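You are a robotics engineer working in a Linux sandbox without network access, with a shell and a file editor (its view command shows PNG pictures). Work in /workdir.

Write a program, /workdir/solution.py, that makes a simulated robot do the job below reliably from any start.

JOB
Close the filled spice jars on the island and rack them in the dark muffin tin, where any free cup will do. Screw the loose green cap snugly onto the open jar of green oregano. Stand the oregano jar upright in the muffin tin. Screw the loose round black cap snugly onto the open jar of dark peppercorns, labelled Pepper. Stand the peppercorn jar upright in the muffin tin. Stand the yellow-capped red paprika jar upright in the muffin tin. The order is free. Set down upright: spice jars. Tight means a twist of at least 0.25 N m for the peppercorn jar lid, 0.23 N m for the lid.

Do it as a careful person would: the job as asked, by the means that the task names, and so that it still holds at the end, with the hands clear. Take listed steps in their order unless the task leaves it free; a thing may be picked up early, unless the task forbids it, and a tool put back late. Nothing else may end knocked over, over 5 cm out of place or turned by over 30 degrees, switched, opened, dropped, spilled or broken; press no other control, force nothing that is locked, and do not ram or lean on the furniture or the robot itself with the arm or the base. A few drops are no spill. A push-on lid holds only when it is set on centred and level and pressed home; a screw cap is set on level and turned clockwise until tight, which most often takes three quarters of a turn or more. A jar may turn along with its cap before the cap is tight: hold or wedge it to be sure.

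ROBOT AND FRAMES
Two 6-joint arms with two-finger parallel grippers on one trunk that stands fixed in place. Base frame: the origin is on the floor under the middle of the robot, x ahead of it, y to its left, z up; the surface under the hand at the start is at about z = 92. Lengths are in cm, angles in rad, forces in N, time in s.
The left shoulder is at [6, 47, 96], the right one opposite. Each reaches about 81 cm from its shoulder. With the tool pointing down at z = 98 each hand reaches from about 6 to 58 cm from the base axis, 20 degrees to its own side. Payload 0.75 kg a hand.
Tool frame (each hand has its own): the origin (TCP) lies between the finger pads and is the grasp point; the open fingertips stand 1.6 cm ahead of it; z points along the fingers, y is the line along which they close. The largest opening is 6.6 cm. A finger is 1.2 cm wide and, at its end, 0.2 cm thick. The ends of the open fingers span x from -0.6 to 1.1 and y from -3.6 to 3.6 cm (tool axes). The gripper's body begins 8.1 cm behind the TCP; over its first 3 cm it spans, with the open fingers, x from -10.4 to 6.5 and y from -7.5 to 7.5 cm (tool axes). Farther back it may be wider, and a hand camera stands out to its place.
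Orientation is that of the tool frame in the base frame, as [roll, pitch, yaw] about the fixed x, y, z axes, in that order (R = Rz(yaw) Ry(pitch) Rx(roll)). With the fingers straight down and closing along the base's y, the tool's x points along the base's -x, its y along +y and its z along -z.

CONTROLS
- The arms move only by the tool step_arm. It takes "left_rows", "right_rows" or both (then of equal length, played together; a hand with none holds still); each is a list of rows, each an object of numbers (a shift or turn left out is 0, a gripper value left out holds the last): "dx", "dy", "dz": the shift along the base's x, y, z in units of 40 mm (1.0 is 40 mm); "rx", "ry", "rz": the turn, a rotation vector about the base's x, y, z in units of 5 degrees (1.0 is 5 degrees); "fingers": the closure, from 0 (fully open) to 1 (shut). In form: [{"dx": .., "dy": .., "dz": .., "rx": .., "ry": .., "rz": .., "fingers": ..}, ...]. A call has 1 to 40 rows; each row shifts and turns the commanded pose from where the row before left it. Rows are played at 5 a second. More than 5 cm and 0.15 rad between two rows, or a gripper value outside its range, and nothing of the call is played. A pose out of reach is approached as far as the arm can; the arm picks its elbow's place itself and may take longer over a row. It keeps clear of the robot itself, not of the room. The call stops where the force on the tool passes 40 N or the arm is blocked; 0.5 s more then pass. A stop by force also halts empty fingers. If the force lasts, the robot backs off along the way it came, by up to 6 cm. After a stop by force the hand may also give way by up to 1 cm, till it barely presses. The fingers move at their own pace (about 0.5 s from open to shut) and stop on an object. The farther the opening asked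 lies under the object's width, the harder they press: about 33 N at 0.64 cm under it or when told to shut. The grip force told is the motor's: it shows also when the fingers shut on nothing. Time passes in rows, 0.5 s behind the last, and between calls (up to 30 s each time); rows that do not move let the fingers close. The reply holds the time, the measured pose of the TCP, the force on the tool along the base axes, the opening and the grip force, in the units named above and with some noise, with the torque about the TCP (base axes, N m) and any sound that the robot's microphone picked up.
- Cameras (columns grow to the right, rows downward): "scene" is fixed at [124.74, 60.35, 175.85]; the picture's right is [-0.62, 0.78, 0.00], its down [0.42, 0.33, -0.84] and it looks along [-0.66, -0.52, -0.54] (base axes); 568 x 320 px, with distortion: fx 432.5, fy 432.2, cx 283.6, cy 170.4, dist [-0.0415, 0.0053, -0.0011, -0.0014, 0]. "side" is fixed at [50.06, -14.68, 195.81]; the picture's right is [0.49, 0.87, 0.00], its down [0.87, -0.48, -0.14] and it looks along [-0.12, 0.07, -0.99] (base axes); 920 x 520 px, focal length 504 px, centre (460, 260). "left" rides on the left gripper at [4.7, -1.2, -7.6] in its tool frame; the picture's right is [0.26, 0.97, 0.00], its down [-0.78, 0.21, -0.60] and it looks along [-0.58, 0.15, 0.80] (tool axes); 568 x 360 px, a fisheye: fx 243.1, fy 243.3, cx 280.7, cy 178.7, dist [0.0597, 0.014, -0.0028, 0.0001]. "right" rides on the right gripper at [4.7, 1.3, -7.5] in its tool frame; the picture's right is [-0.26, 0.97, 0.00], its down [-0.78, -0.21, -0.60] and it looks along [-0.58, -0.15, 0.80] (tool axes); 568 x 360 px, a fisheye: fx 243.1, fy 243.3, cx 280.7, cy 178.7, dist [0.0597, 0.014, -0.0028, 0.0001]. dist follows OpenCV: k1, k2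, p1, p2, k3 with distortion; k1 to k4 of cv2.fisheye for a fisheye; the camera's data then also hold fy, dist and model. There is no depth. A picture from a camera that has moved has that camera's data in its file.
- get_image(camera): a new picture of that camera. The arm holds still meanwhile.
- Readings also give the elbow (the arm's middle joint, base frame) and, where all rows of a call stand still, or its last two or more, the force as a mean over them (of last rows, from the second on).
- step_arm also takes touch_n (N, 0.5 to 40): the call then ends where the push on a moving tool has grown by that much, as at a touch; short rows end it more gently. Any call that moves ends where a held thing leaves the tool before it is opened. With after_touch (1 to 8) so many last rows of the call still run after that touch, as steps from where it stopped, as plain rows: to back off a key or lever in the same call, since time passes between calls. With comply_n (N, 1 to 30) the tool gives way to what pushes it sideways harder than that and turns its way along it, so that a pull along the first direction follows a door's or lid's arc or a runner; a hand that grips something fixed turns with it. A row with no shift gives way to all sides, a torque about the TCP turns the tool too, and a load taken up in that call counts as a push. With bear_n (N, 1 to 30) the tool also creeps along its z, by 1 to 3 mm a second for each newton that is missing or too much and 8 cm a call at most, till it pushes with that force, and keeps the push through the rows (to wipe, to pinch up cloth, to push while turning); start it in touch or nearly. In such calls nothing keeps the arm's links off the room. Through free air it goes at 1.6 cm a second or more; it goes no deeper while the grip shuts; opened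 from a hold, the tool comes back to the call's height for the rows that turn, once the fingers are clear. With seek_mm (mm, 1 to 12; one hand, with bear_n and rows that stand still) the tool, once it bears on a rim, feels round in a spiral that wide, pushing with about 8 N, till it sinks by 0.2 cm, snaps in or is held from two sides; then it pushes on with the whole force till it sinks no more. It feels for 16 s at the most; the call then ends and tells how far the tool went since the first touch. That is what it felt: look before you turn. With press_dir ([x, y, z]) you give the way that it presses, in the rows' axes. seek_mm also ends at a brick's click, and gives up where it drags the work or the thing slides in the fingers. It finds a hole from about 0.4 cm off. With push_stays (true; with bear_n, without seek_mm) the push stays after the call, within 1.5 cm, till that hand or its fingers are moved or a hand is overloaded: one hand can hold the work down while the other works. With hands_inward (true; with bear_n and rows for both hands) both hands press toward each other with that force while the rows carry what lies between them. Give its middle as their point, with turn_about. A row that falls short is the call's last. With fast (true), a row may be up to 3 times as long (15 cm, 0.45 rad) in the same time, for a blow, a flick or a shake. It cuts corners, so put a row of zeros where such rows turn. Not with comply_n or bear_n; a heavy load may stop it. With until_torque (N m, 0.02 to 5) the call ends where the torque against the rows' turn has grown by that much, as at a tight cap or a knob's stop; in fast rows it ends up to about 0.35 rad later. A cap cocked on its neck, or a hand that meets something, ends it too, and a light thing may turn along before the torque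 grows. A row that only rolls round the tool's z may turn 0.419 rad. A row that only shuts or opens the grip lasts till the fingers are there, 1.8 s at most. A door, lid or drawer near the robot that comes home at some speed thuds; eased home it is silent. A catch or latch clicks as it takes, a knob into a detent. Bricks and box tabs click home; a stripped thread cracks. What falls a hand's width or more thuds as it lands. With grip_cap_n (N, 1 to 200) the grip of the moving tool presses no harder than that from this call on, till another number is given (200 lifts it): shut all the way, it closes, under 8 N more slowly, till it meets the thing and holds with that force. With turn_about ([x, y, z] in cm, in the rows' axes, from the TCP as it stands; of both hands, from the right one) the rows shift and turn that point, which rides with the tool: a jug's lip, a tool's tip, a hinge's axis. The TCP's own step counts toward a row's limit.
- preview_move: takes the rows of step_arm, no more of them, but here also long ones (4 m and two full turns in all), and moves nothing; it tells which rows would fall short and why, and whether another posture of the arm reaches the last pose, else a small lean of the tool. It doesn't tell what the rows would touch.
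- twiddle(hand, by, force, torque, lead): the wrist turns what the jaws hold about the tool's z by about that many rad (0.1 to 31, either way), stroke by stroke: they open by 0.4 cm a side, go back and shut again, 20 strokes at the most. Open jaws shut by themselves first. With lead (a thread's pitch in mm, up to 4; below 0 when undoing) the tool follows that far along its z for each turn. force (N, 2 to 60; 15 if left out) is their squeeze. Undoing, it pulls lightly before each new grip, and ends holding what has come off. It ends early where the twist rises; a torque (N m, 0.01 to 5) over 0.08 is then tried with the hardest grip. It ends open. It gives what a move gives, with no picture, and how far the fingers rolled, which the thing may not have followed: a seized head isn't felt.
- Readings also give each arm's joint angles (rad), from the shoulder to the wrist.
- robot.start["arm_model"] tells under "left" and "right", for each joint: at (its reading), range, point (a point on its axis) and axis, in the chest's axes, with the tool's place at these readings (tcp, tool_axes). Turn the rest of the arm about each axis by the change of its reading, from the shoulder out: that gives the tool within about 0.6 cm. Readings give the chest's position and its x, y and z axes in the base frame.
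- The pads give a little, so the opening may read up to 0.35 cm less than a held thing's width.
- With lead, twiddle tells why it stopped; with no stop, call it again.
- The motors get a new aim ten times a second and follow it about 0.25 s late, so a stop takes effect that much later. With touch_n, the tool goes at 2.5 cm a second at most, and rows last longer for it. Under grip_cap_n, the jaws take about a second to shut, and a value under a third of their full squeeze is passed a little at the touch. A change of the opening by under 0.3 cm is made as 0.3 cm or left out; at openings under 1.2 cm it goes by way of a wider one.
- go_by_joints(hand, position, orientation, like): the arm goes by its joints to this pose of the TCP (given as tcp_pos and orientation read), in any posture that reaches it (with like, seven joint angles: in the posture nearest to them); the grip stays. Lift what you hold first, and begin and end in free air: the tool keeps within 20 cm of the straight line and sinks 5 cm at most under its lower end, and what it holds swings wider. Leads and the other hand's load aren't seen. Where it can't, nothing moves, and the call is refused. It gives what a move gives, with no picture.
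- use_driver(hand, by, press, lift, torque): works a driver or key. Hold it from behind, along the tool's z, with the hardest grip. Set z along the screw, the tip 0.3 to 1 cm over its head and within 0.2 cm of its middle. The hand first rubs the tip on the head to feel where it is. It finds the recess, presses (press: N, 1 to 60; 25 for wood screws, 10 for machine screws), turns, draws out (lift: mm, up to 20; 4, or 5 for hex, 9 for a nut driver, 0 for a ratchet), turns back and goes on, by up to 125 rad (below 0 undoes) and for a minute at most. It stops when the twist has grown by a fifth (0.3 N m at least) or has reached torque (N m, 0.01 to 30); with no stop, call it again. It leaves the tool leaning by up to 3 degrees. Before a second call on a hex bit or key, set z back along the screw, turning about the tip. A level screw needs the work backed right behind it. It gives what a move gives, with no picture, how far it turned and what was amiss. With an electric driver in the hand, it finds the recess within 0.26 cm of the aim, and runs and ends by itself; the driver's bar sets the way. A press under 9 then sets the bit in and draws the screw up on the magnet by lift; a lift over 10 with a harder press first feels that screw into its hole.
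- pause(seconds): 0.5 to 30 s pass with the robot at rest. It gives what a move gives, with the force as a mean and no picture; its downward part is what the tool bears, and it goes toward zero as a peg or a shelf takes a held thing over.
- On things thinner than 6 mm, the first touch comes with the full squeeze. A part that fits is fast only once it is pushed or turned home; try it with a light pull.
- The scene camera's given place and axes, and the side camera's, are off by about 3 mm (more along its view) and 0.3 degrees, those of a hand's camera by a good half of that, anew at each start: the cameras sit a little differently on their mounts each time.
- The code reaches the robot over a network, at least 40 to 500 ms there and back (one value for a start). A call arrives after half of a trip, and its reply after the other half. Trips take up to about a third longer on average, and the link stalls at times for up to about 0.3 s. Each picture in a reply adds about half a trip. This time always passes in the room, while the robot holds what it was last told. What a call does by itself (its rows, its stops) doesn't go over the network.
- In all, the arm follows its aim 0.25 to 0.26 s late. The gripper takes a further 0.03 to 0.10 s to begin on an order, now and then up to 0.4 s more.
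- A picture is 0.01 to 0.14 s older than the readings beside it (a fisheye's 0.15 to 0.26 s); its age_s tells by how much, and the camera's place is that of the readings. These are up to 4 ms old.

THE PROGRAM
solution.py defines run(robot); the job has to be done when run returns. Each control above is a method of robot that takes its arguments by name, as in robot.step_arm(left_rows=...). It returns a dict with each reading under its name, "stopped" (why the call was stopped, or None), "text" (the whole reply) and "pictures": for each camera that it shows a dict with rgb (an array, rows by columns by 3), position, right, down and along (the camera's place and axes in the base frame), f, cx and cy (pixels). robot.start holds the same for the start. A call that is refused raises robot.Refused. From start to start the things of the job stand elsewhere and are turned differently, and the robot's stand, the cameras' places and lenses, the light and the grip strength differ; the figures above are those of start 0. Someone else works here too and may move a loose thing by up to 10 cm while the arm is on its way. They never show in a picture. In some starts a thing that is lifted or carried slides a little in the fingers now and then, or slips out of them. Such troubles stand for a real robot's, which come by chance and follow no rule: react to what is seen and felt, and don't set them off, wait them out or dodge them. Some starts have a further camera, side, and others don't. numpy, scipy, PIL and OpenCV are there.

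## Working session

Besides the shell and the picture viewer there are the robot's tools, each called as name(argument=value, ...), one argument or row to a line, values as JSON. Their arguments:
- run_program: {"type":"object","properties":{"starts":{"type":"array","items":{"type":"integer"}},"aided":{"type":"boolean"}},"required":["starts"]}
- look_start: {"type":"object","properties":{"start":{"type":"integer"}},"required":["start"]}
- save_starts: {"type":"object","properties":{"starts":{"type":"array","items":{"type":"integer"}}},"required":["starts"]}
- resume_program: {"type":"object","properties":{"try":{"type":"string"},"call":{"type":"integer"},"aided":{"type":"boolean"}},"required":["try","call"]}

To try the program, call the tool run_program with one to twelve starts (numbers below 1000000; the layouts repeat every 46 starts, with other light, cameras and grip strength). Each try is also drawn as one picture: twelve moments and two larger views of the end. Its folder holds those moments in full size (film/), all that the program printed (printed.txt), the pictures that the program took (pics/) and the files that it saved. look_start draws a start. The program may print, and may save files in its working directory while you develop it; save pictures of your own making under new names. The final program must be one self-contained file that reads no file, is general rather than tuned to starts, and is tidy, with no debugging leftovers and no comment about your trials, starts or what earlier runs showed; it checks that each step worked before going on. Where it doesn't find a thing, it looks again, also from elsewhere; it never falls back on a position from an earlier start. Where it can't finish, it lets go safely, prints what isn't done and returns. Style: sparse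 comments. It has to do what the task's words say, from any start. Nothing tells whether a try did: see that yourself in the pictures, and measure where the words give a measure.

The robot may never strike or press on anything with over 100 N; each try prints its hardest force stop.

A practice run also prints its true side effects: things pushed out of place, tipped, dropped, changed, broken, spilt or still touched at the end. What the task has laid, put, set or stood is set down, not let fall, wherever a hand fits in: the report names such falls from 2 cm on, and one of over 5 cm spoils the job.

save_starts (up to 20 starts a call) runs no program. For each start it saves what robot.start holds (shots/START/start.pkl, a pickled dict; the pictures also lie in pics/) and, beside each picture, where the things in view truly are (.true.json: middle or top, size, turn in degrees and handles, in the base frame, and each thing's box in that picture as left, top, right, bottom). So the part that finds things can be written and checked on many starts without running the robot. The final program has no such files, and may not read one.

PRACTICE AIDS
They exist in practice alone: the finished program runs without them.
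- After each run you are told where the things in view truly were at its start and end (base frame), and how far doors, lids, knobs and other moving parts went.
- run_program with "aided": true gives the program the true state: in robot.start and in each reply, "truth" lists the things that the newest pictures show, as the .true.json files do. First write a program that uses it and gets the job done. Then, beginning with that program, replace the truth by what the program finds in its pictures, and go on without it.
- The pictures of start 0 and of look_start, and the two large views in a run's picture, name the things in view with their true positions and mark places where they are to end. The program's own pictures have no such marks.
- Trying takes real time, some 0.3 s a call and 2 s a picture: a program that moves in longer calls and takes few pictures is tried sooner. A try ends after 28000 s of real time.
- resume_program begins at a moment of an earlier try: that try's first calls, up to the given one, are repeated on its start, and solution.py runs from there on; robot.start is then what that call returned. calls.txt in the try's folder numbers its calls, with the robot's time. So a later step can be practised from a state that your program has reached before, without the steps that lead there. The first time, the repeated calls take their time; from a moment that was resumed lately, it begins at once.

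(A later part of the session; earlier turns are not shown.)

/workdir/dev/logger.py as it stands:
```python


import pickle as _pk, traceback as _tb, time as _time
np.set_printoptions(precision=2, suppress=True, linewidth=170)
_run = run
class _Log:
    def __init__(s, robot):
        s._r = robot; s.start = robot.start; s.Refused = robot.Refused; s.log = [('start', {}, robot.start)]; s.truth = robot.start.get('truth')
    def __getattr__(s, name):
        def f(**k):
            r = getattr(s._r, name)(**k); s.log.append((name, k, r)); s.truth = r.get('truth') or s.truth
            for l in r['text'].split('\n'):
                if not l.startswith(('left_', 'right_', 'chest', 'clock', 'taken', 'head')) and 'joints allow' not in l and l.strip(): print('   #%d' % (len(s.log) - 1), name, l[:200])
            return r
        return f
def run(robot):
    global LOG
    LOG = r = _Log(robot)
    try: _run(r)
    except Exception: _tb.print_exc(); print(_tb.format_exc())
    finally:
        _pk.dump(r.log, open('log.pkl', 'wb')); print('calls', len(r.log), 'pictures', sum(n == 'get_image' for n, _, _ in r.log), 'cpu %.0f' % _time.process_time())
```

```bash
cd /workdir; ls; ls dev dev/src runs; cat dev/build.sh; cat dev/src/1_base* dev/src/2_arm*
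```

```text
dev
pics
runs
shots
solution.py
start0
dev:
build.sh
cam.py
e1.py
e2.py
e3.py
e4.py
e5.py
e6.py
errfit.py
fing.py
fing2.py
grip.py
lag.py
lag2.py
lib0.py
lib1.py
logger.py
m1.png
m2.png
mlog.py
mont.py
plot.py
replay.py
sol.py
src
summ.py
summ2.py
t_cal.py
t_cls.py
t_cmd.py
t_crop.py
t_dbg.py
t_det.py
t_dry.py
t_ext.py
t_mask.py
t_tin.py
tin1.py
tinfit.py
x_survey.py

dev/src:
1_base.py
2_arm.py
3_view.py
4_tin.py
5_things.py
6_world.py
7_plan.py

runs:
004_start0
005_start0
006_start0
007_start0
008_start0
009_start0
010_start0
011_start0
011_start21
011_start22
011_start3
011_start31
011_start39
012_start0
012_start21
012_start22
012_start31
012_start39
#!/bin/bash
# build.sh [extra files]: dev build (with logger); build.sh final
cd /workdir
if [ "$1" = final ]; then cat dev/src/[1-9]_*.py > solution.py; else cat dev/src/[1-9]_*.py "$@" dev/logger.py > solution.py; fi
cat dev/src/[1-9]_*.py > dev/sol.py
python -c "import ast;ast.parse(open('solution.py').read())"
"""Caps the two open spice jars and racks all three jars in the muffin tin. Lengths in cm, angles in rad."""
import itertools
from dataclasses import dataclass, replace

import cv2
import numpy as np
from scipy import ndimage
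from scipy.optimize import least_squares
from scipy.spatial import distance
from scipy.spatial.transform import Rotation

DEG = np.pi / 180
UP = np.array([0, 0, 1.])
TABLE = 92.0


class Trouble(Exception):
    """A step did not work out."""


def rot(v):
    return Rotation.from_rotvec(v).as_matrix()


def rotvec(R):
    return Rotation.from_matrix(R).as_rotvec()


def rz(a):
    c, s = np.cos(a), np.sin(a)
    return np.array([[c, -s, 0], [s, c, 0], [0, 0, 1]])


def ry(a):
    c, s = np.cos(a), np.sin(a)
    return np.array([[c, 0, s], [0, 1, 0], [-s, 0, c]])


def wrap(a):
    return (a + np.pi) % (2 * np.pi) - np.pi


def norm(v):
    return np.linalg.norm(v, axis=-1)


def unit(v):
    return v / (norm(v)[..., None] + 1e-12)


def at(xy, z):
    return np.array([xy[0], xy[1], z], float)


def circle(n):
    a = np.arange(n) * 2 * np.pi / n
    return np.stack([np.cos(a), np.sin(a), 0 * a], 1)


def aim(heading, pitch, roll=0.0):
    """Tool axes for fingers that point along the heading, pitched below the horizon."""
    return rz(heading) @ ry(np.pi / 2 + pitch) @ rz(roll)


def sample(image, uv):
    uv = np.asarray(uv, np.float32)
    flat = uv.reshape(-1, uv.shape[-2], 2)
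    out = cv2.remap(image, flat, None, cv2.INTER_LINEAR, borderMode=cv2.BORDER_REPLICATE)
    return out.reshape(uv.shape[:-1] + image.shape[2:])


# ---------------------------------------------------------------- arms

# Joints: waist, shoulder, elbow, forearm roll, wrist pitch, tool roll.
JOINT_LOW = np.array([-3.0, -1.75, 0.55, -3.0, -1.75, -2.95])
JOINT_HIGH = np.array([3.0, 1.17, 2.95, 3.0, 2.15, 2.95])
PLAY = np.array([.002, .016, .006, .002, .004, .002])  # lag of a joint behind its aim, from friction
STIFFNESS = np.array([150, 130, 330, np.inf, 70, np.inf])  # N m per rad


class Link:
    """The robot's calls, with the newest readings."""

    def __init__(self, robot):
        self.robot = robot
        self.last = robot.start

    def call(self, name, **args):
        try:
            reply = getattr(self.robot, name)(**args)
        except self.robot.Refused as why:
            raise Trouble(f"{name} was refused: {why}")
        if "left_tcp_pos" in reply:
            self.last = reply
        return reply


class Arm:
    def __init__(self, link, name):
        self.link, self.name = link, name
        model = link.last["arm_model"][name]
        points = np.array(model["point"])
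        upper = points[3] - points[1]
        self.shoulder = points[1] + link.last["chest position"]
        self.lengths = norm(np.array([upper, points[5] - points[3], model["tcp"] - points[5]]))
        self.bend = np.arctan2(upper @ np.cross(model["axis"][1], UP), upper[2]) - model["at"][1]
        g = np.sign(model["axis"][0][2])
        self.signs = np.array([g, 1, 1, g, 1, g])
        self.side = np.sign(self.shoulder[1])
        self.zero = np.zeros(6)  # true minus read joint angles
        self.play = np.zeros(6)
        self.load = None

    def read(self, what):
        return np.array(self.link.last[f"{self.name}_{what}"], float)

    def opening(self):
        return float(self.read("opening"))

    def force(self):
        return self.read("mean force" if f"{self.name}_mean force" in self.link.last else "ft_force")

    def joints(self):
        return self.read("joint angles")[[0, 1, 3, 4, 5, 6]] * self.signs + self.zero

    def chain(self, q):
        """Elbow, wrist, TCP and tool axes."""
        waist = rz(q[0])
        elbow = self.shoulder + waist @ ry(q[1] + self.bend)[:, 2] * self.lengths[0]
        fore = waist @ ry(q[1] + q[2])
        wrist = elbow + fore[:, 2] * self.lengths[1]
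        R = fore @ rz(q[3]) @ ry(q[4]) @ rz(q[5])
        return elbow, wrist, wrist + R[:, 2] * self.lengths[2], R

    def pose(self, q=None):
        return self.chain(self.joints() if q is None else q)[2:]

    def solve(self, p, R):
        """Joint angles for a pose, with the forearm rolled least."""
        a, b, c = self.lengths
        w = p - R[:, 2] * c - self.shoulder
        d = np.clip(norm(w), 1, a + b - .01)
        q0 = np.arctan2(w[1], w[0])
        q1 = np.arccos(w[2] / norm(w)) - np.arccos((a * a + d * d - b * b) / (2 * a * d)) - self.bend
        q2 = np.arccos((d * d - a * a - b * b) / (2 * a * b)) + self.bend
        M = (rz(q0) @ ry(q1 + q2)).T @ R
        q3 = np.arctan(M[1, 2] * M[0, 2] / (M[0, 2] ** 2 + 1e-6))
        M = rz(-q3) @ M
        return np.array([q0, q1, q2, q3, np.arctan2(M[0, 2], M[2, 2]), np.arctan2(M[1, 0], M[1, 1])])

    @staticmethod
    def allows(q, slack=0.0):
        return bool(np.all(q > JOINT_LOW - slack * np.eye(6)[2]) and np.all(q < JOINT_HIGH))

    def heading(self, p):
        return np.arctan2(p[1] - self.shoulder[1], p[0] - self.shoulder[0])

    def reach(self, p):
        return norm(np.asarray(p)[..., :2] - self.shoulder[:2])

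    def polar(self, heading, radius, z):
        return at(self.shoulder[:2] + radius * np.array([np.cos(heading), np.sin(heading)]), z)

    def slack(self):
        """How far the motors' aim lies from the joints, judged by the torque they spend."""
        q = self.joints()
        elbow, wrist, _, _ = self.chain(q)
        F, across = self.force() / 100, rz(q[0])[:, 1]
        about_shoulder = np.cross(wrist - self.shoulder, F)
        pitch_axis = (rz(q[0]) @ ry(q[1] + q[2]) @ rz(q[3]))[:, 1]
        torque = np.array([about_shoulder[2], about_shoulder @ across - .35, np.cross(wrist - elbow, F) @ across,
                           0, self.read("moment") @ pitch_axis, 0])
        return np.where(np.isfinite(STIFFNESS), np.clip(-torque / STIFFNESS, -PLAY, PLAY), self.play)

    def send(self, rows, **options):
        for i in range(0, len(rows), 40):
            reply = self.link.call("step_arm", **{f"{self.name}_rows": rows[i:i + 40]}, **options)
            if reply["stopped"]:
                return reply["stopped"]
        return None

    def row(self, q0, q1):
        (a, A), (b, B) = self.pose(q0 - self.zero), self.pose(q1 - self.zero)
        values = [*(b - a) / 4, *rotvec(B @ A.T) / (5 * DEG)]
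        return dict(zip(("dx", "dy", "dz", "rx", "ry", "rz"), map(float, values)))

    def follow(self, path, **options):
        """Plays joint waypoints, leading each joint by its play."""
        self.play = self.slack()
        q, rows = path[0], []
        for ahead in path[1:]:
            before = q + self.play
            self.play = np.clip(self.play + np.where(abs(ahead - q) > .0015, np.sign(ahead - q), 0), -PLAY, PLAY)
            q = ahead
            rows.append(self.row(before, q + self.play))
        return self.send(rows, **options)

    def line(self, start, end, step=2.0):
        (a, A), (b, B) = start, end
        turn = rotvec(B @ A.T)
        n = int(max(1, np.ceil(norm(b - a) / step), np.ceil(norm(turn) / .1)))
        return [self.solve(a + (b - a) * t, rot(turn * t) @ A) for t in np.linspace(0, 1, n + 1)]

    def sweep(self, q0, q1, rise=None, bulge=0):
        """Waypoints on an arc round the shoulder; with a rise, up first and down last."""
        (a, A), (b, B) = self.pose(q0), self.pose(q1)
        if rise is not None:
            top = max(a[2], b[2]) + rise
            up, down = self.line((a, A), (at(a, top), A)), self.line((at(b, top), B), (b, B))
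            return [q0] + up[1:-1] + self.sweep(up[-1], down[0], None, bulge) + down[1:]
        ends = np.array([[self.heading(p), self.reach(p), p[2]] for p in (a, b)])

        def waypoint(t):
            return (self.polar(*ends[0] + t * (ends[1] - ends[0]) + [0, bulge * np.sin(np.pi * t), 0]),
                    self.pose(q0 + t * (q1 - q0))[1])

        poses = [waypoint(t) for t in np.linspace(0, 1, 9)]
        step = 2.2 if self.load else 3
        n = 8 * max(max(norm(b - a) / step, norm(rotvec(B @ A.T)) / .115) for (a, A), (b, B) in zip(poses, poses[1:]))
        return [q0] + [self.solve(*waypoint(t)) for t in np.linspace(0, 1, int(n) + 2)[1:]]

    def drawn_in(self, p, R):
        """The pose itself, or if it is beyond an easy reach, the same drawn in towards the shoulder."""
        w = p - R[:, 2] * self.lengths[2] - self.shoulder
        excess = norm(w[:2]) - np.sqrt(max(58.6 ** 2 - w[2] ** 2, 0))
        return p - max(excess, 0) * at(unit(w[:2]), 0), R

    def move(self, p, R, step=2.0, **options):
        return self.follow(self.line(self.pose(), (p, R), step), **options)

    def settle(self, p, R, within=.13, tries=7):
        for _ in range(tries):
            a, A = self.pose()
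            if norm(p - a) < within and norm(rotvec(R @ A.T)) < 4 * within * DEG:
                return
            self.move(p, R)

    def relax(self):
        """Brings the aim back to where the arm is, so that it neither creeps nor presses."""
        q = self.joints()
        self.send([self.row(q + self.slack(), q), {}])
        self.play[:] = 0

    def fingers(self, closure, **options):
        self.send([{"fingers": float(closure)}, {}], **options)
        return self.opening()
```

```bash
cd /workdir; cat dev/src/3_view* dev/src/4_tin*
```

```text
# ---------------------------------------------------------------- pictures

FINGER_HULLS = (
    np.array([(x, y, 1.65) for x in (-.2, .95) for y in (0, .25)]
             + [(x, y, -4.8) for x in (-1.5, 2.7) for y in (0, 3.2)]),
    np.array([(x, y, z) for x in (-2, 2.7) for y in (0, 3.5) for z in (-4.6, -10)]),
)


class Camera:
    """A camera and its errors: six joint zeros if it rides on an arm, then a turn and a shift on its mount."""

    def __init__(self, name, arm=None):
        self.name, self.arm = name, arm
        self.errors = np.zeros(12)
        self.spread = (np.r_[np.array([1.7, .5, .5, 3, 3, 4, .2, .2, .2]) * DEG, .13, .13, .22] if arm
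                       else np.r_[np.zeros(6), np.full(3, .3 * DEG), np.full(3, .35)])


class View:
    """One picture with its lens, its place and the parts that the robot hides."""

    def __init__(self, picture, camera):
        self.camera, arm = camera, camera.arm
        self.log = np.log(picture["rgb"].astype(np.float32) + 6)
        self.grey = np.ascontiguousarray(self.log.mean(2))
        self.colours = None
        self.focal = np.array([picture["f"], picture.get("fy", picture["f"])])
        self.centre = np.array([picture["cx"], picture["cy"]])
        self.fisheye = picture.get("model") == "fisheye"
        self.dist = np.array(picture.get("dist", [0] * 5), float)
        u, _, v = np.linalg.svd(np.column_stack([picture["right"], picture["down"], picture["along"]]))
        self.joints = arm.joints() - arm.zero if arm else np.zeros(6)
        p, R = self.carrier(self.joints)
        self.mount = (picture["position"] - p) @ R, R.T @ u @ v
        self.recalibrate()
        self.hidden = np.ones(self.grey.shape, np.uint8)
        self.hidden[3:-3, 3:-3] = 0
        if arm:
            self.hide_fingers(arm)

    def carrier(self, q):
        return self.camera.arm.pose(q) if self.camera.arm else (np.zeros(3), np.eye(3))

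    def placed(self, errors, q=None):
        p, R = self.carrier(self.joints + errors[:6] if q is None else q)
        return p + R @ (self.mount[0] + errors[9:]), R @ rot(errors[6:9]) @ self.mount[1]

    def recalibrate(self):
        self.pos, self.R = self.placed(self.camera.errors)

    def project(self, points, pos=None, R=None):
        q = (points - (self.pos if pos is None else pos)) @ (self.R if R is None else R)
        x, y, z = np.moveaxis(q, -1, 0)
        k = self.dist
        if self.fisheye:
            r = np.hypot(x, y) + 1e-9
            t = np.arctan2(r, z)
            s = np.minimum(t * t, 2.5)
            m = t * (1 + s * (k[0] + s * (k[1] + s * (k[2] + s * k[3])))) / r
            u, v = x * m, y * m
        else:
            z = np.maximum(z, 1e-3)
            x, y = np.clip(x / z, -1.5, 1.5), np.clip(y / z, -1.5, 1.5)
            s = x * x + y * y
            m = 1 + s * (k[0] + s * (k[1] + s * k[4]))
            u = x * m + 2 * k[2] * x * y + k[3] * (s + 2 * x * x)
            v = y * m + k[2] * (s + 2 * y * y) + 2 * k[3] * x * y
        return np.stack([u, v], -1) * self.focal + self.centre

    def sees(self, uv, mask=None):
        mask = self.hidden if mask is None else mask
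        pixel = np.clip(uv + .5, 0, np.array(mask.shape[::-1]) - 1).astype(int)
        return mask[pixel[..., 1], pixel[..., 0]] == 0

    def hide(self, corners, margin=1, mask=None):
        """Masks the convex body with these corners."""
        mask = self.hidden if mask is None else mask
        t = np.linspace(0, 1, 7)[:, None, None, None]
        points = (corners[:, None] * t + corners[None] * (1 - t)).reshape(-1, 3)
        points = points[unit(points - self.pos) @ self.R[:, 2] > .1]
        if len(points):
            hull = cv2.convexHull(self.project(points).astype(np.int32))
            cv2.fillConvexPoly(mask, hull, 1)
            cv2.polylines(mask, [hull], True, 1, 2 * margin + 1)

    def mask_of(self, bodies):
        mask = self.hidden.copy()
        for body in bodies:
            self.hide(body.corners(), 1, mask)
        return mask

    def hide_fingers(self, arm):
        p, R = arm.pose()
        for hull, side in itertools.product(FINGER_HULLS, (-1, 1)):
            self.hide(p + ((hull + [0, arm.opening() / 2, 0]) * [1, side, 1]) @ R.T, 5)
        rows, columns = np.indices(self.hidden.shape)
        self.hidden[np.hypot(columns - self.centre[0], rows - self.centre[1]) > 1.12 * self.focal[0]] = 1

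    def hide_arm(self, arm):
        elbow, wrist, p, R = arm.chain(arm.joints())
        cube = np.array(list(itertools.product((-1, 1), repeat=3)))
        base = arm.shoulder - 8 * UP
        for a, b in ((base, arm.shoulder), (arm.shoulder, elbow), (elbow, wrist), (wrist, p - 10 * R[:, 2])):
            self.hide(np.vstack([a + 4.5 * cube, b + 4.5 * cube]))
        wide = arm.opening() / 2
        self.hide(p + np.vstack([cube * [1, wide + .5, 0] + [0, 0, 1.6], cube * [2.7, 7.6, 2.7] - [0, 0, 7.8]]) @ R.T)
        self.hide(p + (cube * [9, 2.4, 3.4] - [2.5, 0, 11]) @ R.T)

    def outline(self, points, tangents, outward, pos=None, R=None):
        """Pixels of edge points and the edges' outward normals in the picture."""
        uv = self.project(points, pos, R)
        along = unit(self.project(points + .02 * tangents, pos, R) - uv)
        normal = along[..., ::-1] * [1, -1]
        flip = np.sign(((self.project(points + .02 * outward, pos, R) - uv) * normal).sum(-1))
        return uv, normal * flip[..., None]

    def find_edges(self, image, uv, normal, reach, least):
        """Nearest strong rise of the image along each normal: its pixel, and whether there is one."""
        t = np.arange(-reach - 1, reach + 1.01, .25)
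        profile = sample(image, uv[:, None] + t[:, None] * normal[:, None])
        rise, t = profile[:, 4:] - profile[:, :-4], t[2:-2]
        k = (rise * np.exp(-.35 * (t / reach) ** 2)).argmax(1)
        found = uv + t[k][:, None] * normal
        return found, (rise[np.arange(len(k)), k] > least) & (k > 0) & (k < len(t) - 1) & self.sees(found)


def slopes(image, blur, scale):
    """Gradient of a picture, saturated so that weak and strong edges count alike."""
    smooth = cv2.GaussianBlur(image, (0, 0), blur)
    g = np.dstack([cv2.Sobel(smooth, cv2.CV_32F, 1, 0), cv2.Sobel(smooth, cv2.CV_32F, 0, 1)]) / 8
    return (g / (norm(g)[..., None] + scale)).astype(np.float32)


class Grid:
    """Cells on a level plane; rows run along x, columns along y."""

    def __init__(self, low, high, cell):
        self.low, self.cell = np.array(low, float), cell
        self.xy = np.stack(np.meshgrid(*[np.arange(a, b, cell) for a, b in zip(low, high)], indexing="ij"), -1)

    def plane(self, z):
        return np.dstack([self.xy, np.full(self.xy.shape[:2], z)])

    def best(self, score):
        k = np.unravel_index(score.argmax(), score.shape)
        return self.xy[k], float(score[k])

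    def lookup(self, values, points):
        k = np.round((points[..., :2] - self.low) / self.cell).astype(int)
        return values[np.clip(k[..., 0], 0, values.shape[0] - 1), np.clip(k[..., 1], 0, values.shape[1] - 1)]


# ---------------------------------------------------------------- the tin

TIN_HALF = np.array([17.5, 13.25])
TIN_TOP = TABLE + 3.3
CUP_FLOOR = TABLE + .25
CUP_RADIUS = 3.5
CUPS = np.array([(8.02 * i, 8.32 * j, 0) for i in (-1.5, -.5, .5, 1.5) for j in (-1, 0, 1)])


@dataclass
class Tin:
    x: float
    y: float
    yaw: float

    @property
    def xy(self):
        return np.array([self.x, self.y])

    def place(self, local):
        return local @ rz(self.yaw).T + [self.x, self.y, TIN_TOP]

    def edges(self):
        """Points on the cups' rims and the outline, their tangents, and normals towards the lighter side."""
        points, normals = [(CUPS[:, None] + CUP_RADIUS * circle(24)).reshape(-1, 3)], [np.tile(circle(24), (12, 1))]
        for out in circle(4):
            side = np.cross(UP, out)
            half = abs(side[:2]) @ TIN_HALF - 3.3
            points.append(out * (abs(out[:2]) @ TIN_HALF) + np.linspace(-half, half, 22)[:, None] * side)
            normals.append(np.tile(out, (22, 1)))
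        normals = np.vstack(normals) @ rz(self.yaw).T
        return self.place(np.vstack(points)), np.cross(UP, normals), normals

    def distance(self, points):
        """Level distance from the outline, negative within."""
        d = abs((points[..., :2] - self.xy) @ rz(self.yaw)[:2, :2]) - TIN_HALF
        return norm(np.maximum(d, 0)) + np.minimum(d.max(-1), 0)

    def corners(self):
        return self.place(np.array(list(itertools.product(*[(-h, h) for h in TIN_HALF], (-3.3, 0)))))


def search_tin(views, low=(20, -85), high=(115, 85), blur=1.2):
    """Best match of the tin's edges in the views, with its score from 0 to 1."""
    grid = Grid(low, high, .5)
    total, count = 0, 0
    for view in views:
        uv = view.project(grid.plane(TIN_TOP))
        seen = cv2.erode(view.sees(uv).astype(np.uint8), np.ones((3, 3)))[..., None]
        total = total + slopes(sample(view.grey, uv), blur, .02)[..., ::-1] * seen
        count = count + seen
    field = (total / np.maximum(count, 1)).astype(np.float32)
    best = None, -1
    for yaw in np.arange(0, 180, 2) * DEG:
        points, _, normals = Tin(0, 0, yaw).edges()
        kernel = np.zeros((91, 91, 2), np.float32)
        np.add.at(kernel, tuple(np.round(points[:, :2] / grid.cell + 45).astype(int).T), normals[:, :2] / len(points))
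        xy, score = grid.best(sum(cv2.filter2D(field[..., k], -1, kernel[..., k], borderType=cv2.BORDER_CONSTANT)
                                  for k in (0, 1)))
        if score > best[1]:
            best = Tin(*xy, yaw), score
    return best


def turn_to_tin(view, tin):
    """Camera axes that bring the tin's edges onto the picture's, for a hand that is not yet calibrated."""
    points, tangents, outward = (part[::2] for part in tin.edges())
    field = slopes(view.grey, 2, .015) * (view.hidden == 0)[..., None]
    normal = view.outline(points, tangents, outward)[1]
    steps, best = np.arange(-12, 12.1, .8) * DEG, (-np.inf, None)
    for roll in np.arange(-12, 12.1, 2) * DEG:
        turns = view.R @ rot([(a, b, roll) for a in steps for b in steps])
        scores = (sample(field, view.project(points[None], R=turns)) * normal).sum((1, 2))
        best = max(best, (scores.max(), turns[scores.argmax()]), key=lambda pair: pair[0])
    return best[1]


def match_tin(view, tin, R):
    """The tin's edge pixels in a hand view: which of its points, where, and their normals."""
    points, tangents, outward = tin.edges()
    pos, image = view.pos, cv2.GaussianBlur(view.grey, (0, 0), .7)
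    for reach in (7, 5, 4, 3, 2, 2):
        uv, normal = view.outline(points, tangents, outward, pos, R)
        found, good = view.find_edges(image, uv, normal, reach, .025)
        if good.sum() < 50:
            return None

        def misfit(x):
            gap = view.project(points[good], pos + x[3:], rot(x[:3]) @ R) - found[good]
            return np.r_[(gap * normal[good]).sum(1), .15 * (pos + x[3:] - view.pos)]

        fit = least_squares(misfit, np.zeros(6), loss="cauchy", f_scale=.4)
        pos, R = pos + fit.x[3:], rot(fit.x[:3]) @ R
    if np.median(abs(fit.fun)) > .4 or good.sum() < .6 * view.sees(uv).sum():
        return None
    return good, found[good], normal[good]


def calibrate(matches, tin):
    """Fits the cameras' errors and the tin's place to the tin's edges. Returns the tin and each view's misfit."""
    cameras = list(dict.fromkeys(view.camera for view, _ in matches))

    def unpack(x):
        errors = {camera: part * camera.spread for camera, part in zip(cameras, x[3:].reshape(-1, 12))}
        return Tin(tin.x + x[0], tin.y + x[1], tin.yaw + x[2] * DEG), errors

    def gaps(x):
        moved, errors = unpack(x)
        points = moved.edges()[0]
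        return [((view.project(points[good], *view.placed(errors[view.camera])) - found) * normal).sum(1)
                for view, (good, found, normal) in matches]

    def cost(x, scale):
        gap = np.concatenate(gaps(x)) / scale
        return np.r_[scale * np.sign(gap) * np.sqrt(np.log1p(gap * gap)), x[:3] / 2, 1.5 * x[3:]]

    x = np.zeros(3 + 12 * len(cameras))
    for scale in (8, 1.5, .4):
        x = least_squares(cost, x, args=(scale,), ftol=1e-4).x
    fitted, errors = unpack(x)
    for camera in cameras:
        camera.errors = errors[camera]
        if camera.arm:
            camera.arm.zero = camera.errors[:6]
    return fitted, [float(np.median(abs(gap))) for gap in gaps(x)]
```

```bash
cd /workdir; cat dev/src/5_things* dev/src/6_world*
```

```text
# ---------------------------------------------------------------- jars and caps

FAR, ALL, NEAR = -1, 0, 1
CAP_RADIUS = 1.95
# Mixes of log RGB that are low on a thing of that colour and high around it.
CHANNELS = {"green": (1, -1, 0), "yellow": (0, -1, 1), "dark": (.33, .34, .33), "glass": (.3, .2, .5)}


@dataclass(frozen=True)
class Shape:
    """Edges of a round thing: rings (radius, height, which half, lighter side) and flanks (radius, from, to)."""
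    channel: str
    rings: tuple
    flanks: tuple

    def edges(self, foot, axes, eye):
        """Points, tangents and outward directions as seen from the eye."""
        local = (eye - foot) @ axes
        gap, parts = norm(local[:2]), []
        for radius, height, half, sign in self.rings:
            out = circle(36)
            out = out[half * (out @ local - radius) >= 0]
            parts.append((out * radius + height * UP, np.cross(UP, out), sign * out))
        for (radius, low, high), side in itertools.product(self.flanks, (-1, 1)):
            if gap > 1.5 * radius:
                out = rz(np.arctan2(local[1], local[0]) + side * np.arccos(radius / gap))[:, 0]
                heights = np.arange(low, high, .35)[:, None]
                parts.append((out * radius + heights * UP, UP + 0 * heights, out + 0 * heights))
        points, tangents, outward = (np.vstack(part) @ axes.T for part in zip(*parts))
        return foot + points, tangents, outward


def cap_shape(colour, low, high):
    return Shape(colour, ((CAP_RADIUS, high - .1, FAR, 1), (CAP_RADIUS, low, NEAR, 1)), ((CAP_RADIUS, low + .2, high - .2),))


@dataclass(eq=False)
class Thing:
    name: str
    radius: float
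    height: float
    shape: Shape
    marks: tuple  # colours along its axis: (colour, height)
    grip_height: float
    xy: np.ndarray = None
    base: float = TABLE

    def foot(self):
        return at(self.xy, self.base)

    def corners(self):
        ring = 1.1 * self.radius * circle(8)
        return self.foot() + np.vstack([ring, ring + self.height * UP])


@dataclass(eq=False)
class Jar(Thing):
    cap: Thing = None
    closed_height: float = 0
    capped: bool = False
    tight: bool = False
    racked: bool = False

    def wear_cap(self, top):
        colour = self.cap.shape.channel
        self.capped, self.height = True, top
        self.shape, self.marks = cap_shape(colour, top - self.cap.height, top), ((colour, top - .7),)


def make_things():
    green = Thing("green cap", CAP_RADIUS, 1.8, cap_shape("green", 0, 1.8), (("green", 1.2),), 2.1)
    black = Thing("black cap", CAP_RADIUS, 2.2, cap_shape("dark", 0, 2.2), (("dark", 1.4),), 2.3)
    oregano = Jar("oregano jar", 2.15, 10.0,
                  Shape("glass", ((1.7, 10, FAR, 1), (2.1, .1, NEAR, 1)), ((1.75, 8.4, 9.8), (2.15, .5, 7.4))),
                  (("olive", 5), ("olive", 6.2)), 6.2, cap=green, closed_height=10.3)
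    pepper = Jar("peppercorn jar", 2.3, 12.3,
                 Shape("dark", ((2.0, 10, ALL, 1), (1.7, 10, ALL, -1)), ((1.95, 6, 7.3),)),
                 (("dark", 6.5), ("dark", 7.5)), 7.8, cap=black, closed_height=12.6)
    paprika = Jar("paprika jar", 2.15, 10.3, cap_shape("yellow", 8.5, 10.3), (("yellow", 9.7), ("warm", 7)), 6.2,
                  capped=True, tight=True)
    return [paprika, oregano, pepper], [green, black]


def ramp(x, low, high):
    return np.clip((x - low) / (high - low), 0, 1)


def classify(view, counter_points):
    """Soft colour classes of a picture, judged against the counter's own colour there."""
    uv = view.project(counter_points)
    seen = view.sees(uv)
    if seen.sum() < 20:
        return
    near = np.argsort(norm(counter_points[seen] - view.pos))[:max(200, seen.sum() // 2)]
    shades = sample(view.log, uv[seen][near])
    rel = cv2.GaussianBlur(view.log, (0, 0), .6) - np.median(shades[shades[:, 1] >= np.median(shades[:, 1])], 0)
    u, v, light = rel[..., 0] - rel[..., 1], rel[..., 2] - rel[..., 1], rel[..., 1]
    green, red = ramp(-u, .18, .33), ramp(u, .27, .45)
    yellow = ramp(-v, .4, .7) * ramp(u, .03, .1) * ramp(light, -.85, -.55)
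    olive = ramp(-v, .1, .28) * ramp(-u, 0, .06) * (1 - green)
    view.colours = {"green": green, "yellow": yellow, "warm": np.maximum(red, yellow), "olive": olive,
                    "dark": ramp(-light, .6, 1) * (1 - red) * (1 - green) * (1 - olive),
                    "counter": ramp(light, -.6, -.35) * ramp(-abs(u), -.1, -.06) * ramp(-abs(v), -.3, -.2)}


def vote(views, thing, grid, tin, others):
    """For each cell, how well the views show the thing's colours there, and the weight of those that can tell."""
    total, weight = 0, 0
    for view in views:
        if view.colours is None:
            continue
        for colour, height in thing.marks:
            mask = view.mask_of([*others, tin] if colour == "dark" else others)
            points = grid.plane(thing.base + height)
            uv = view.project(points)
            seen = view.sees(uv, mask).astype(np.float32)
            shade = sample(view.colours[colour], uv)
            across = unit(np.cross(UP, points - view.pos))
            beside = [sample(view.colours[colour], view.project(points + side * 3.3 * across)) for side in (-1, 1)]
            inner = cv2.GaussianBlur(shade, (0, 0), .6 / grid.cell)
            w = cv2.erode(seen, np.ones((3, 3))) * np.minimum(1, 60 / norm(points - view.pos))
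            total, weight = total + w * inner * (1 - beside[0]) * (1 - beside[1]), weight + w
    return total / (weight + .3), weight / len(thing.marks)


def fit_shape(view, shape, foot, axes=np.eye(3), ways=np.eye(3)[:2], reach=2.1):
    """Shifts the shape along the two ways onto the picture's edges. Returns its foot and the fit from 0 to 1."""
    image = view.log @ np.array(CHANNELS[shape.channel], np.float32)
    pixel = norm(foot - view.pos) / view.focal[0]
    score = 0
    for span, step, blur in ((reach, .15, max(1.2, .1 / pixel)), (.3, .05, 1), (.06, .015, 1)):
        points, tangents, outward = shape.edges(foot, axes, view.pos)
        normal = view.outline(points, tangents, outward)[1]
        line = np.arange(-span, span + 1e-6, step)
        shifts = np.array(list(itertools.product(line, line))) @ ways
        uv = view.project(points + shifts[:, None])
        seen = view.sees(uv)
        rise = (sample(slopes(image, blur, .05 / blur), uv) * normal).sum(2) * seen
        scores = rise.sum(1) / np.maximum(seen.sum(1), .7 * len(points))
        foot, score = foot + shifts[scores.argmax()], float(scores.max())
    return foot, score


# ---------------------------------------------------------------- free space

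OPEN = 6.6


def box(xs, ys, zs):
    return np.array(list(itertools.product(xs, ys, zs)), float)


FINGER = np.vstack([box((-.15 - .25 * d, .9 + .28 * d), (0, .2 + .46 * d), (1.6 - d,)) for d in np.arange(0, 6.6, 1.3)]
                   + [box((-2.5, 2.7), (3.3,), (-7,))])
BODY = np.vstack([box((-2, 2), np.linspace(-7.6, 7.6, 7), (-7.8, -10.5)), box((4.3, 6.3), (-2.3, 2.3), (-7.6, -9.8)),
                  *[box((x,), (-2.1, 2.1), (z,)) for x, z in ((-10.2, -9.7), (-11.3, -12), (-6.3, -11.4), (-7.5, -14.2))]])


@dataclass
class Load:
    """A held thing, with its foot and its axis in the tool frame."""
    thing: Thing
    foot: np.ndarray
    axis: np.ndarray


def arm_points(arm, q, opening):
    """Points that cover the hand, the forearm and the load, each with a level and an upright radius."""
    elbow, wrist, p, R = arm.chain(q)
    finger = FINGER + [0, opening / 2, 0]
    hand = p + np.vstack([finger, finger * [1, -1, 1], BODY]) @ R.T
    tube = np.vstack([np.linspace(p - 11.5 * R[:, 2], wrist, 4), np.linspace(wrist, elbow, 9)[1:]])
    parts = [np.c_[hand, np.zeros((len(hand), 2))], np.c_[tube, np.full((len(tube), 2), 3.3)]]
    if arm.load:
        axis = p + np.linspace(arm.load.foot, arm.load.foot + arm.load.axis * arm.load.thing.height, 3) @ R.T
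        parts.append(np.c_[axis, np.tile([arm.load.thing.radius, 0], (3, 1))])
    return np.vstack(parts)


class Counter:
    """The counter top as the views show it: how much room there is at each place, and what else stands on it."""

    def __init__(self, views, tin, things=()):
        self.grid = grid = Grid((12, -90), (100, 90), 1)
        points = grid.plane(TABLE)
        gap = tin.distance(points)
        total, weight, known = 0, 0, gap < 4
        for view in views:
            if view.colours:
                uv, ray = view.project(points), view.pos - points
                seen = view.sees(uv, view.mask_of([tin, *things]))
                w = seen * unit(ray)[..., 2] ** 2 * np.minimum(1, 60 / norm(ray))
                total, weight = total + w * sample(view.colours["counter"], uv), weight + w
        for thing in things:
            known |= norm(grid.xy - thing.xy) < 6
        bare = ndimage.binary_opening(known | (total > .55 * weight) & (weight > .05), iterations=2)
        labels = ndimage.label(bare)[0]
        bare = labels == grid.lookup(labels, tin.xy)
        top = cv2.fillConvexPoly(np.zeros(bare.shape, np.uint8), cv2.convexHull(cv2.findNonZero(bare.astype(np.uint8))), 1)
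        self.inside = ndimage.distance_transform_edt(top)
        foreign = ndimage.binary_opening(~bare & (self.inside > 4) & (weight > .3), iterations=3)
        self.foreign = ndimage.distance_transform_edt(~foreign) if foreign.any() else np.full(bare.shape, 99.)
        self.room = ndimage.distance_transform_edt(ndimage.binary_closing(bare, iterations=2))
        self.points = points[bare & ~known][::3]


class World:
    """What is known of the scene, and the room that it leaves the arms."""

    def __init__(self, arms):
        self.arms, self.tin, self.counter = arms, None, None
        self.jars, self.caps = make_things()

    def standing(self):
        """The things that stand on the counter or in the tin."""
        held = [arm.load.thing for arm in self.arms if arm.load]
        loose = [jar.cap for jar in self.jars if not jar.capped]
        return [thing for thing in self.jars + loose if thing not in held and thing.xy is not None]

    def clearance(self, arm, q, target=None, skip=(), opening=OPEN):
        """Smallest gap between the arm and the scene; the open fingers may come closer to their target."""
        points = arm_points(arm, q, opening)
        wide, low = points[:, 3], points[:, 2] - points[:, 4]
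        gaps = [low - TABLE + 1.2, np.maximum(self.tin.distance(points) - wide, low - TIN_TOP + .6),
                np.maximum(self.counter.grid.lookup(self.counter.foreign, points) - wide + 1, low - TABLE - 14)]
        for thing in self.standing():
            if thing not in skip:
                level = norm(points[:, :2] - thing.xy) - wide - thing.radius + .8 * (thing is target)
                gaps.append(np.maximum(level, low - thing.base - thing.height))
        return np.min(gaps)

    def path_gaps(self, arm, path, target):
        other = self.other(arm)
        theirs = arm_points(other, other.joints(), other.opening())
        gaps = []
        for q in path:
            ours = arm_points(arm, q, arm.opening())
            between = distance.cdist(ours[:, :3], theirs[:, :3]) - ours[:, 3:4] - theirs[:, 3]
            gaps.append(min(between.min(), self.clearance(arm, q, target, opening=arm.opening())))
        return np.array(gaps)

    def other(self, arm):
        return self.arms[arm is self.arms[0]]

    def route(self, arm, goal, target=None):
        """A free way to these joint angles: straight if possible, else around things, else over them."""
        start, best = arm.joints(), (.2, None)
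        for rise, bulge in itertools.product((None, 0, 3, 7, 12), (0, -7, 7, -14)):
            path = arm.sweep(start, goal, rise, bulge)
            if not all(arm.allows(q, .12) for q in path[1:]) or abs(np.diff(path, axis=0))[1:].max(initial=0) > .6:
                continue
            gaps = self.path_gaps(arm, path, target)
            steps = np.arange(len(path))
            wanted = np.minimum(2.6, np.minimum(gaps[0] - .3 + .5 * steps, gaps[-1] - .3 + .5 * steps[::-1]))
            if np.all(gaps >= wanted):
                return path
            best = max(best, (np.min(gaps[gaps < wanted]), path), key=lambda pair: pair[0])
        if best[1] is None:
            raise Trouble(f"no free way for the {arm.name} arm")
        return best[1]
```

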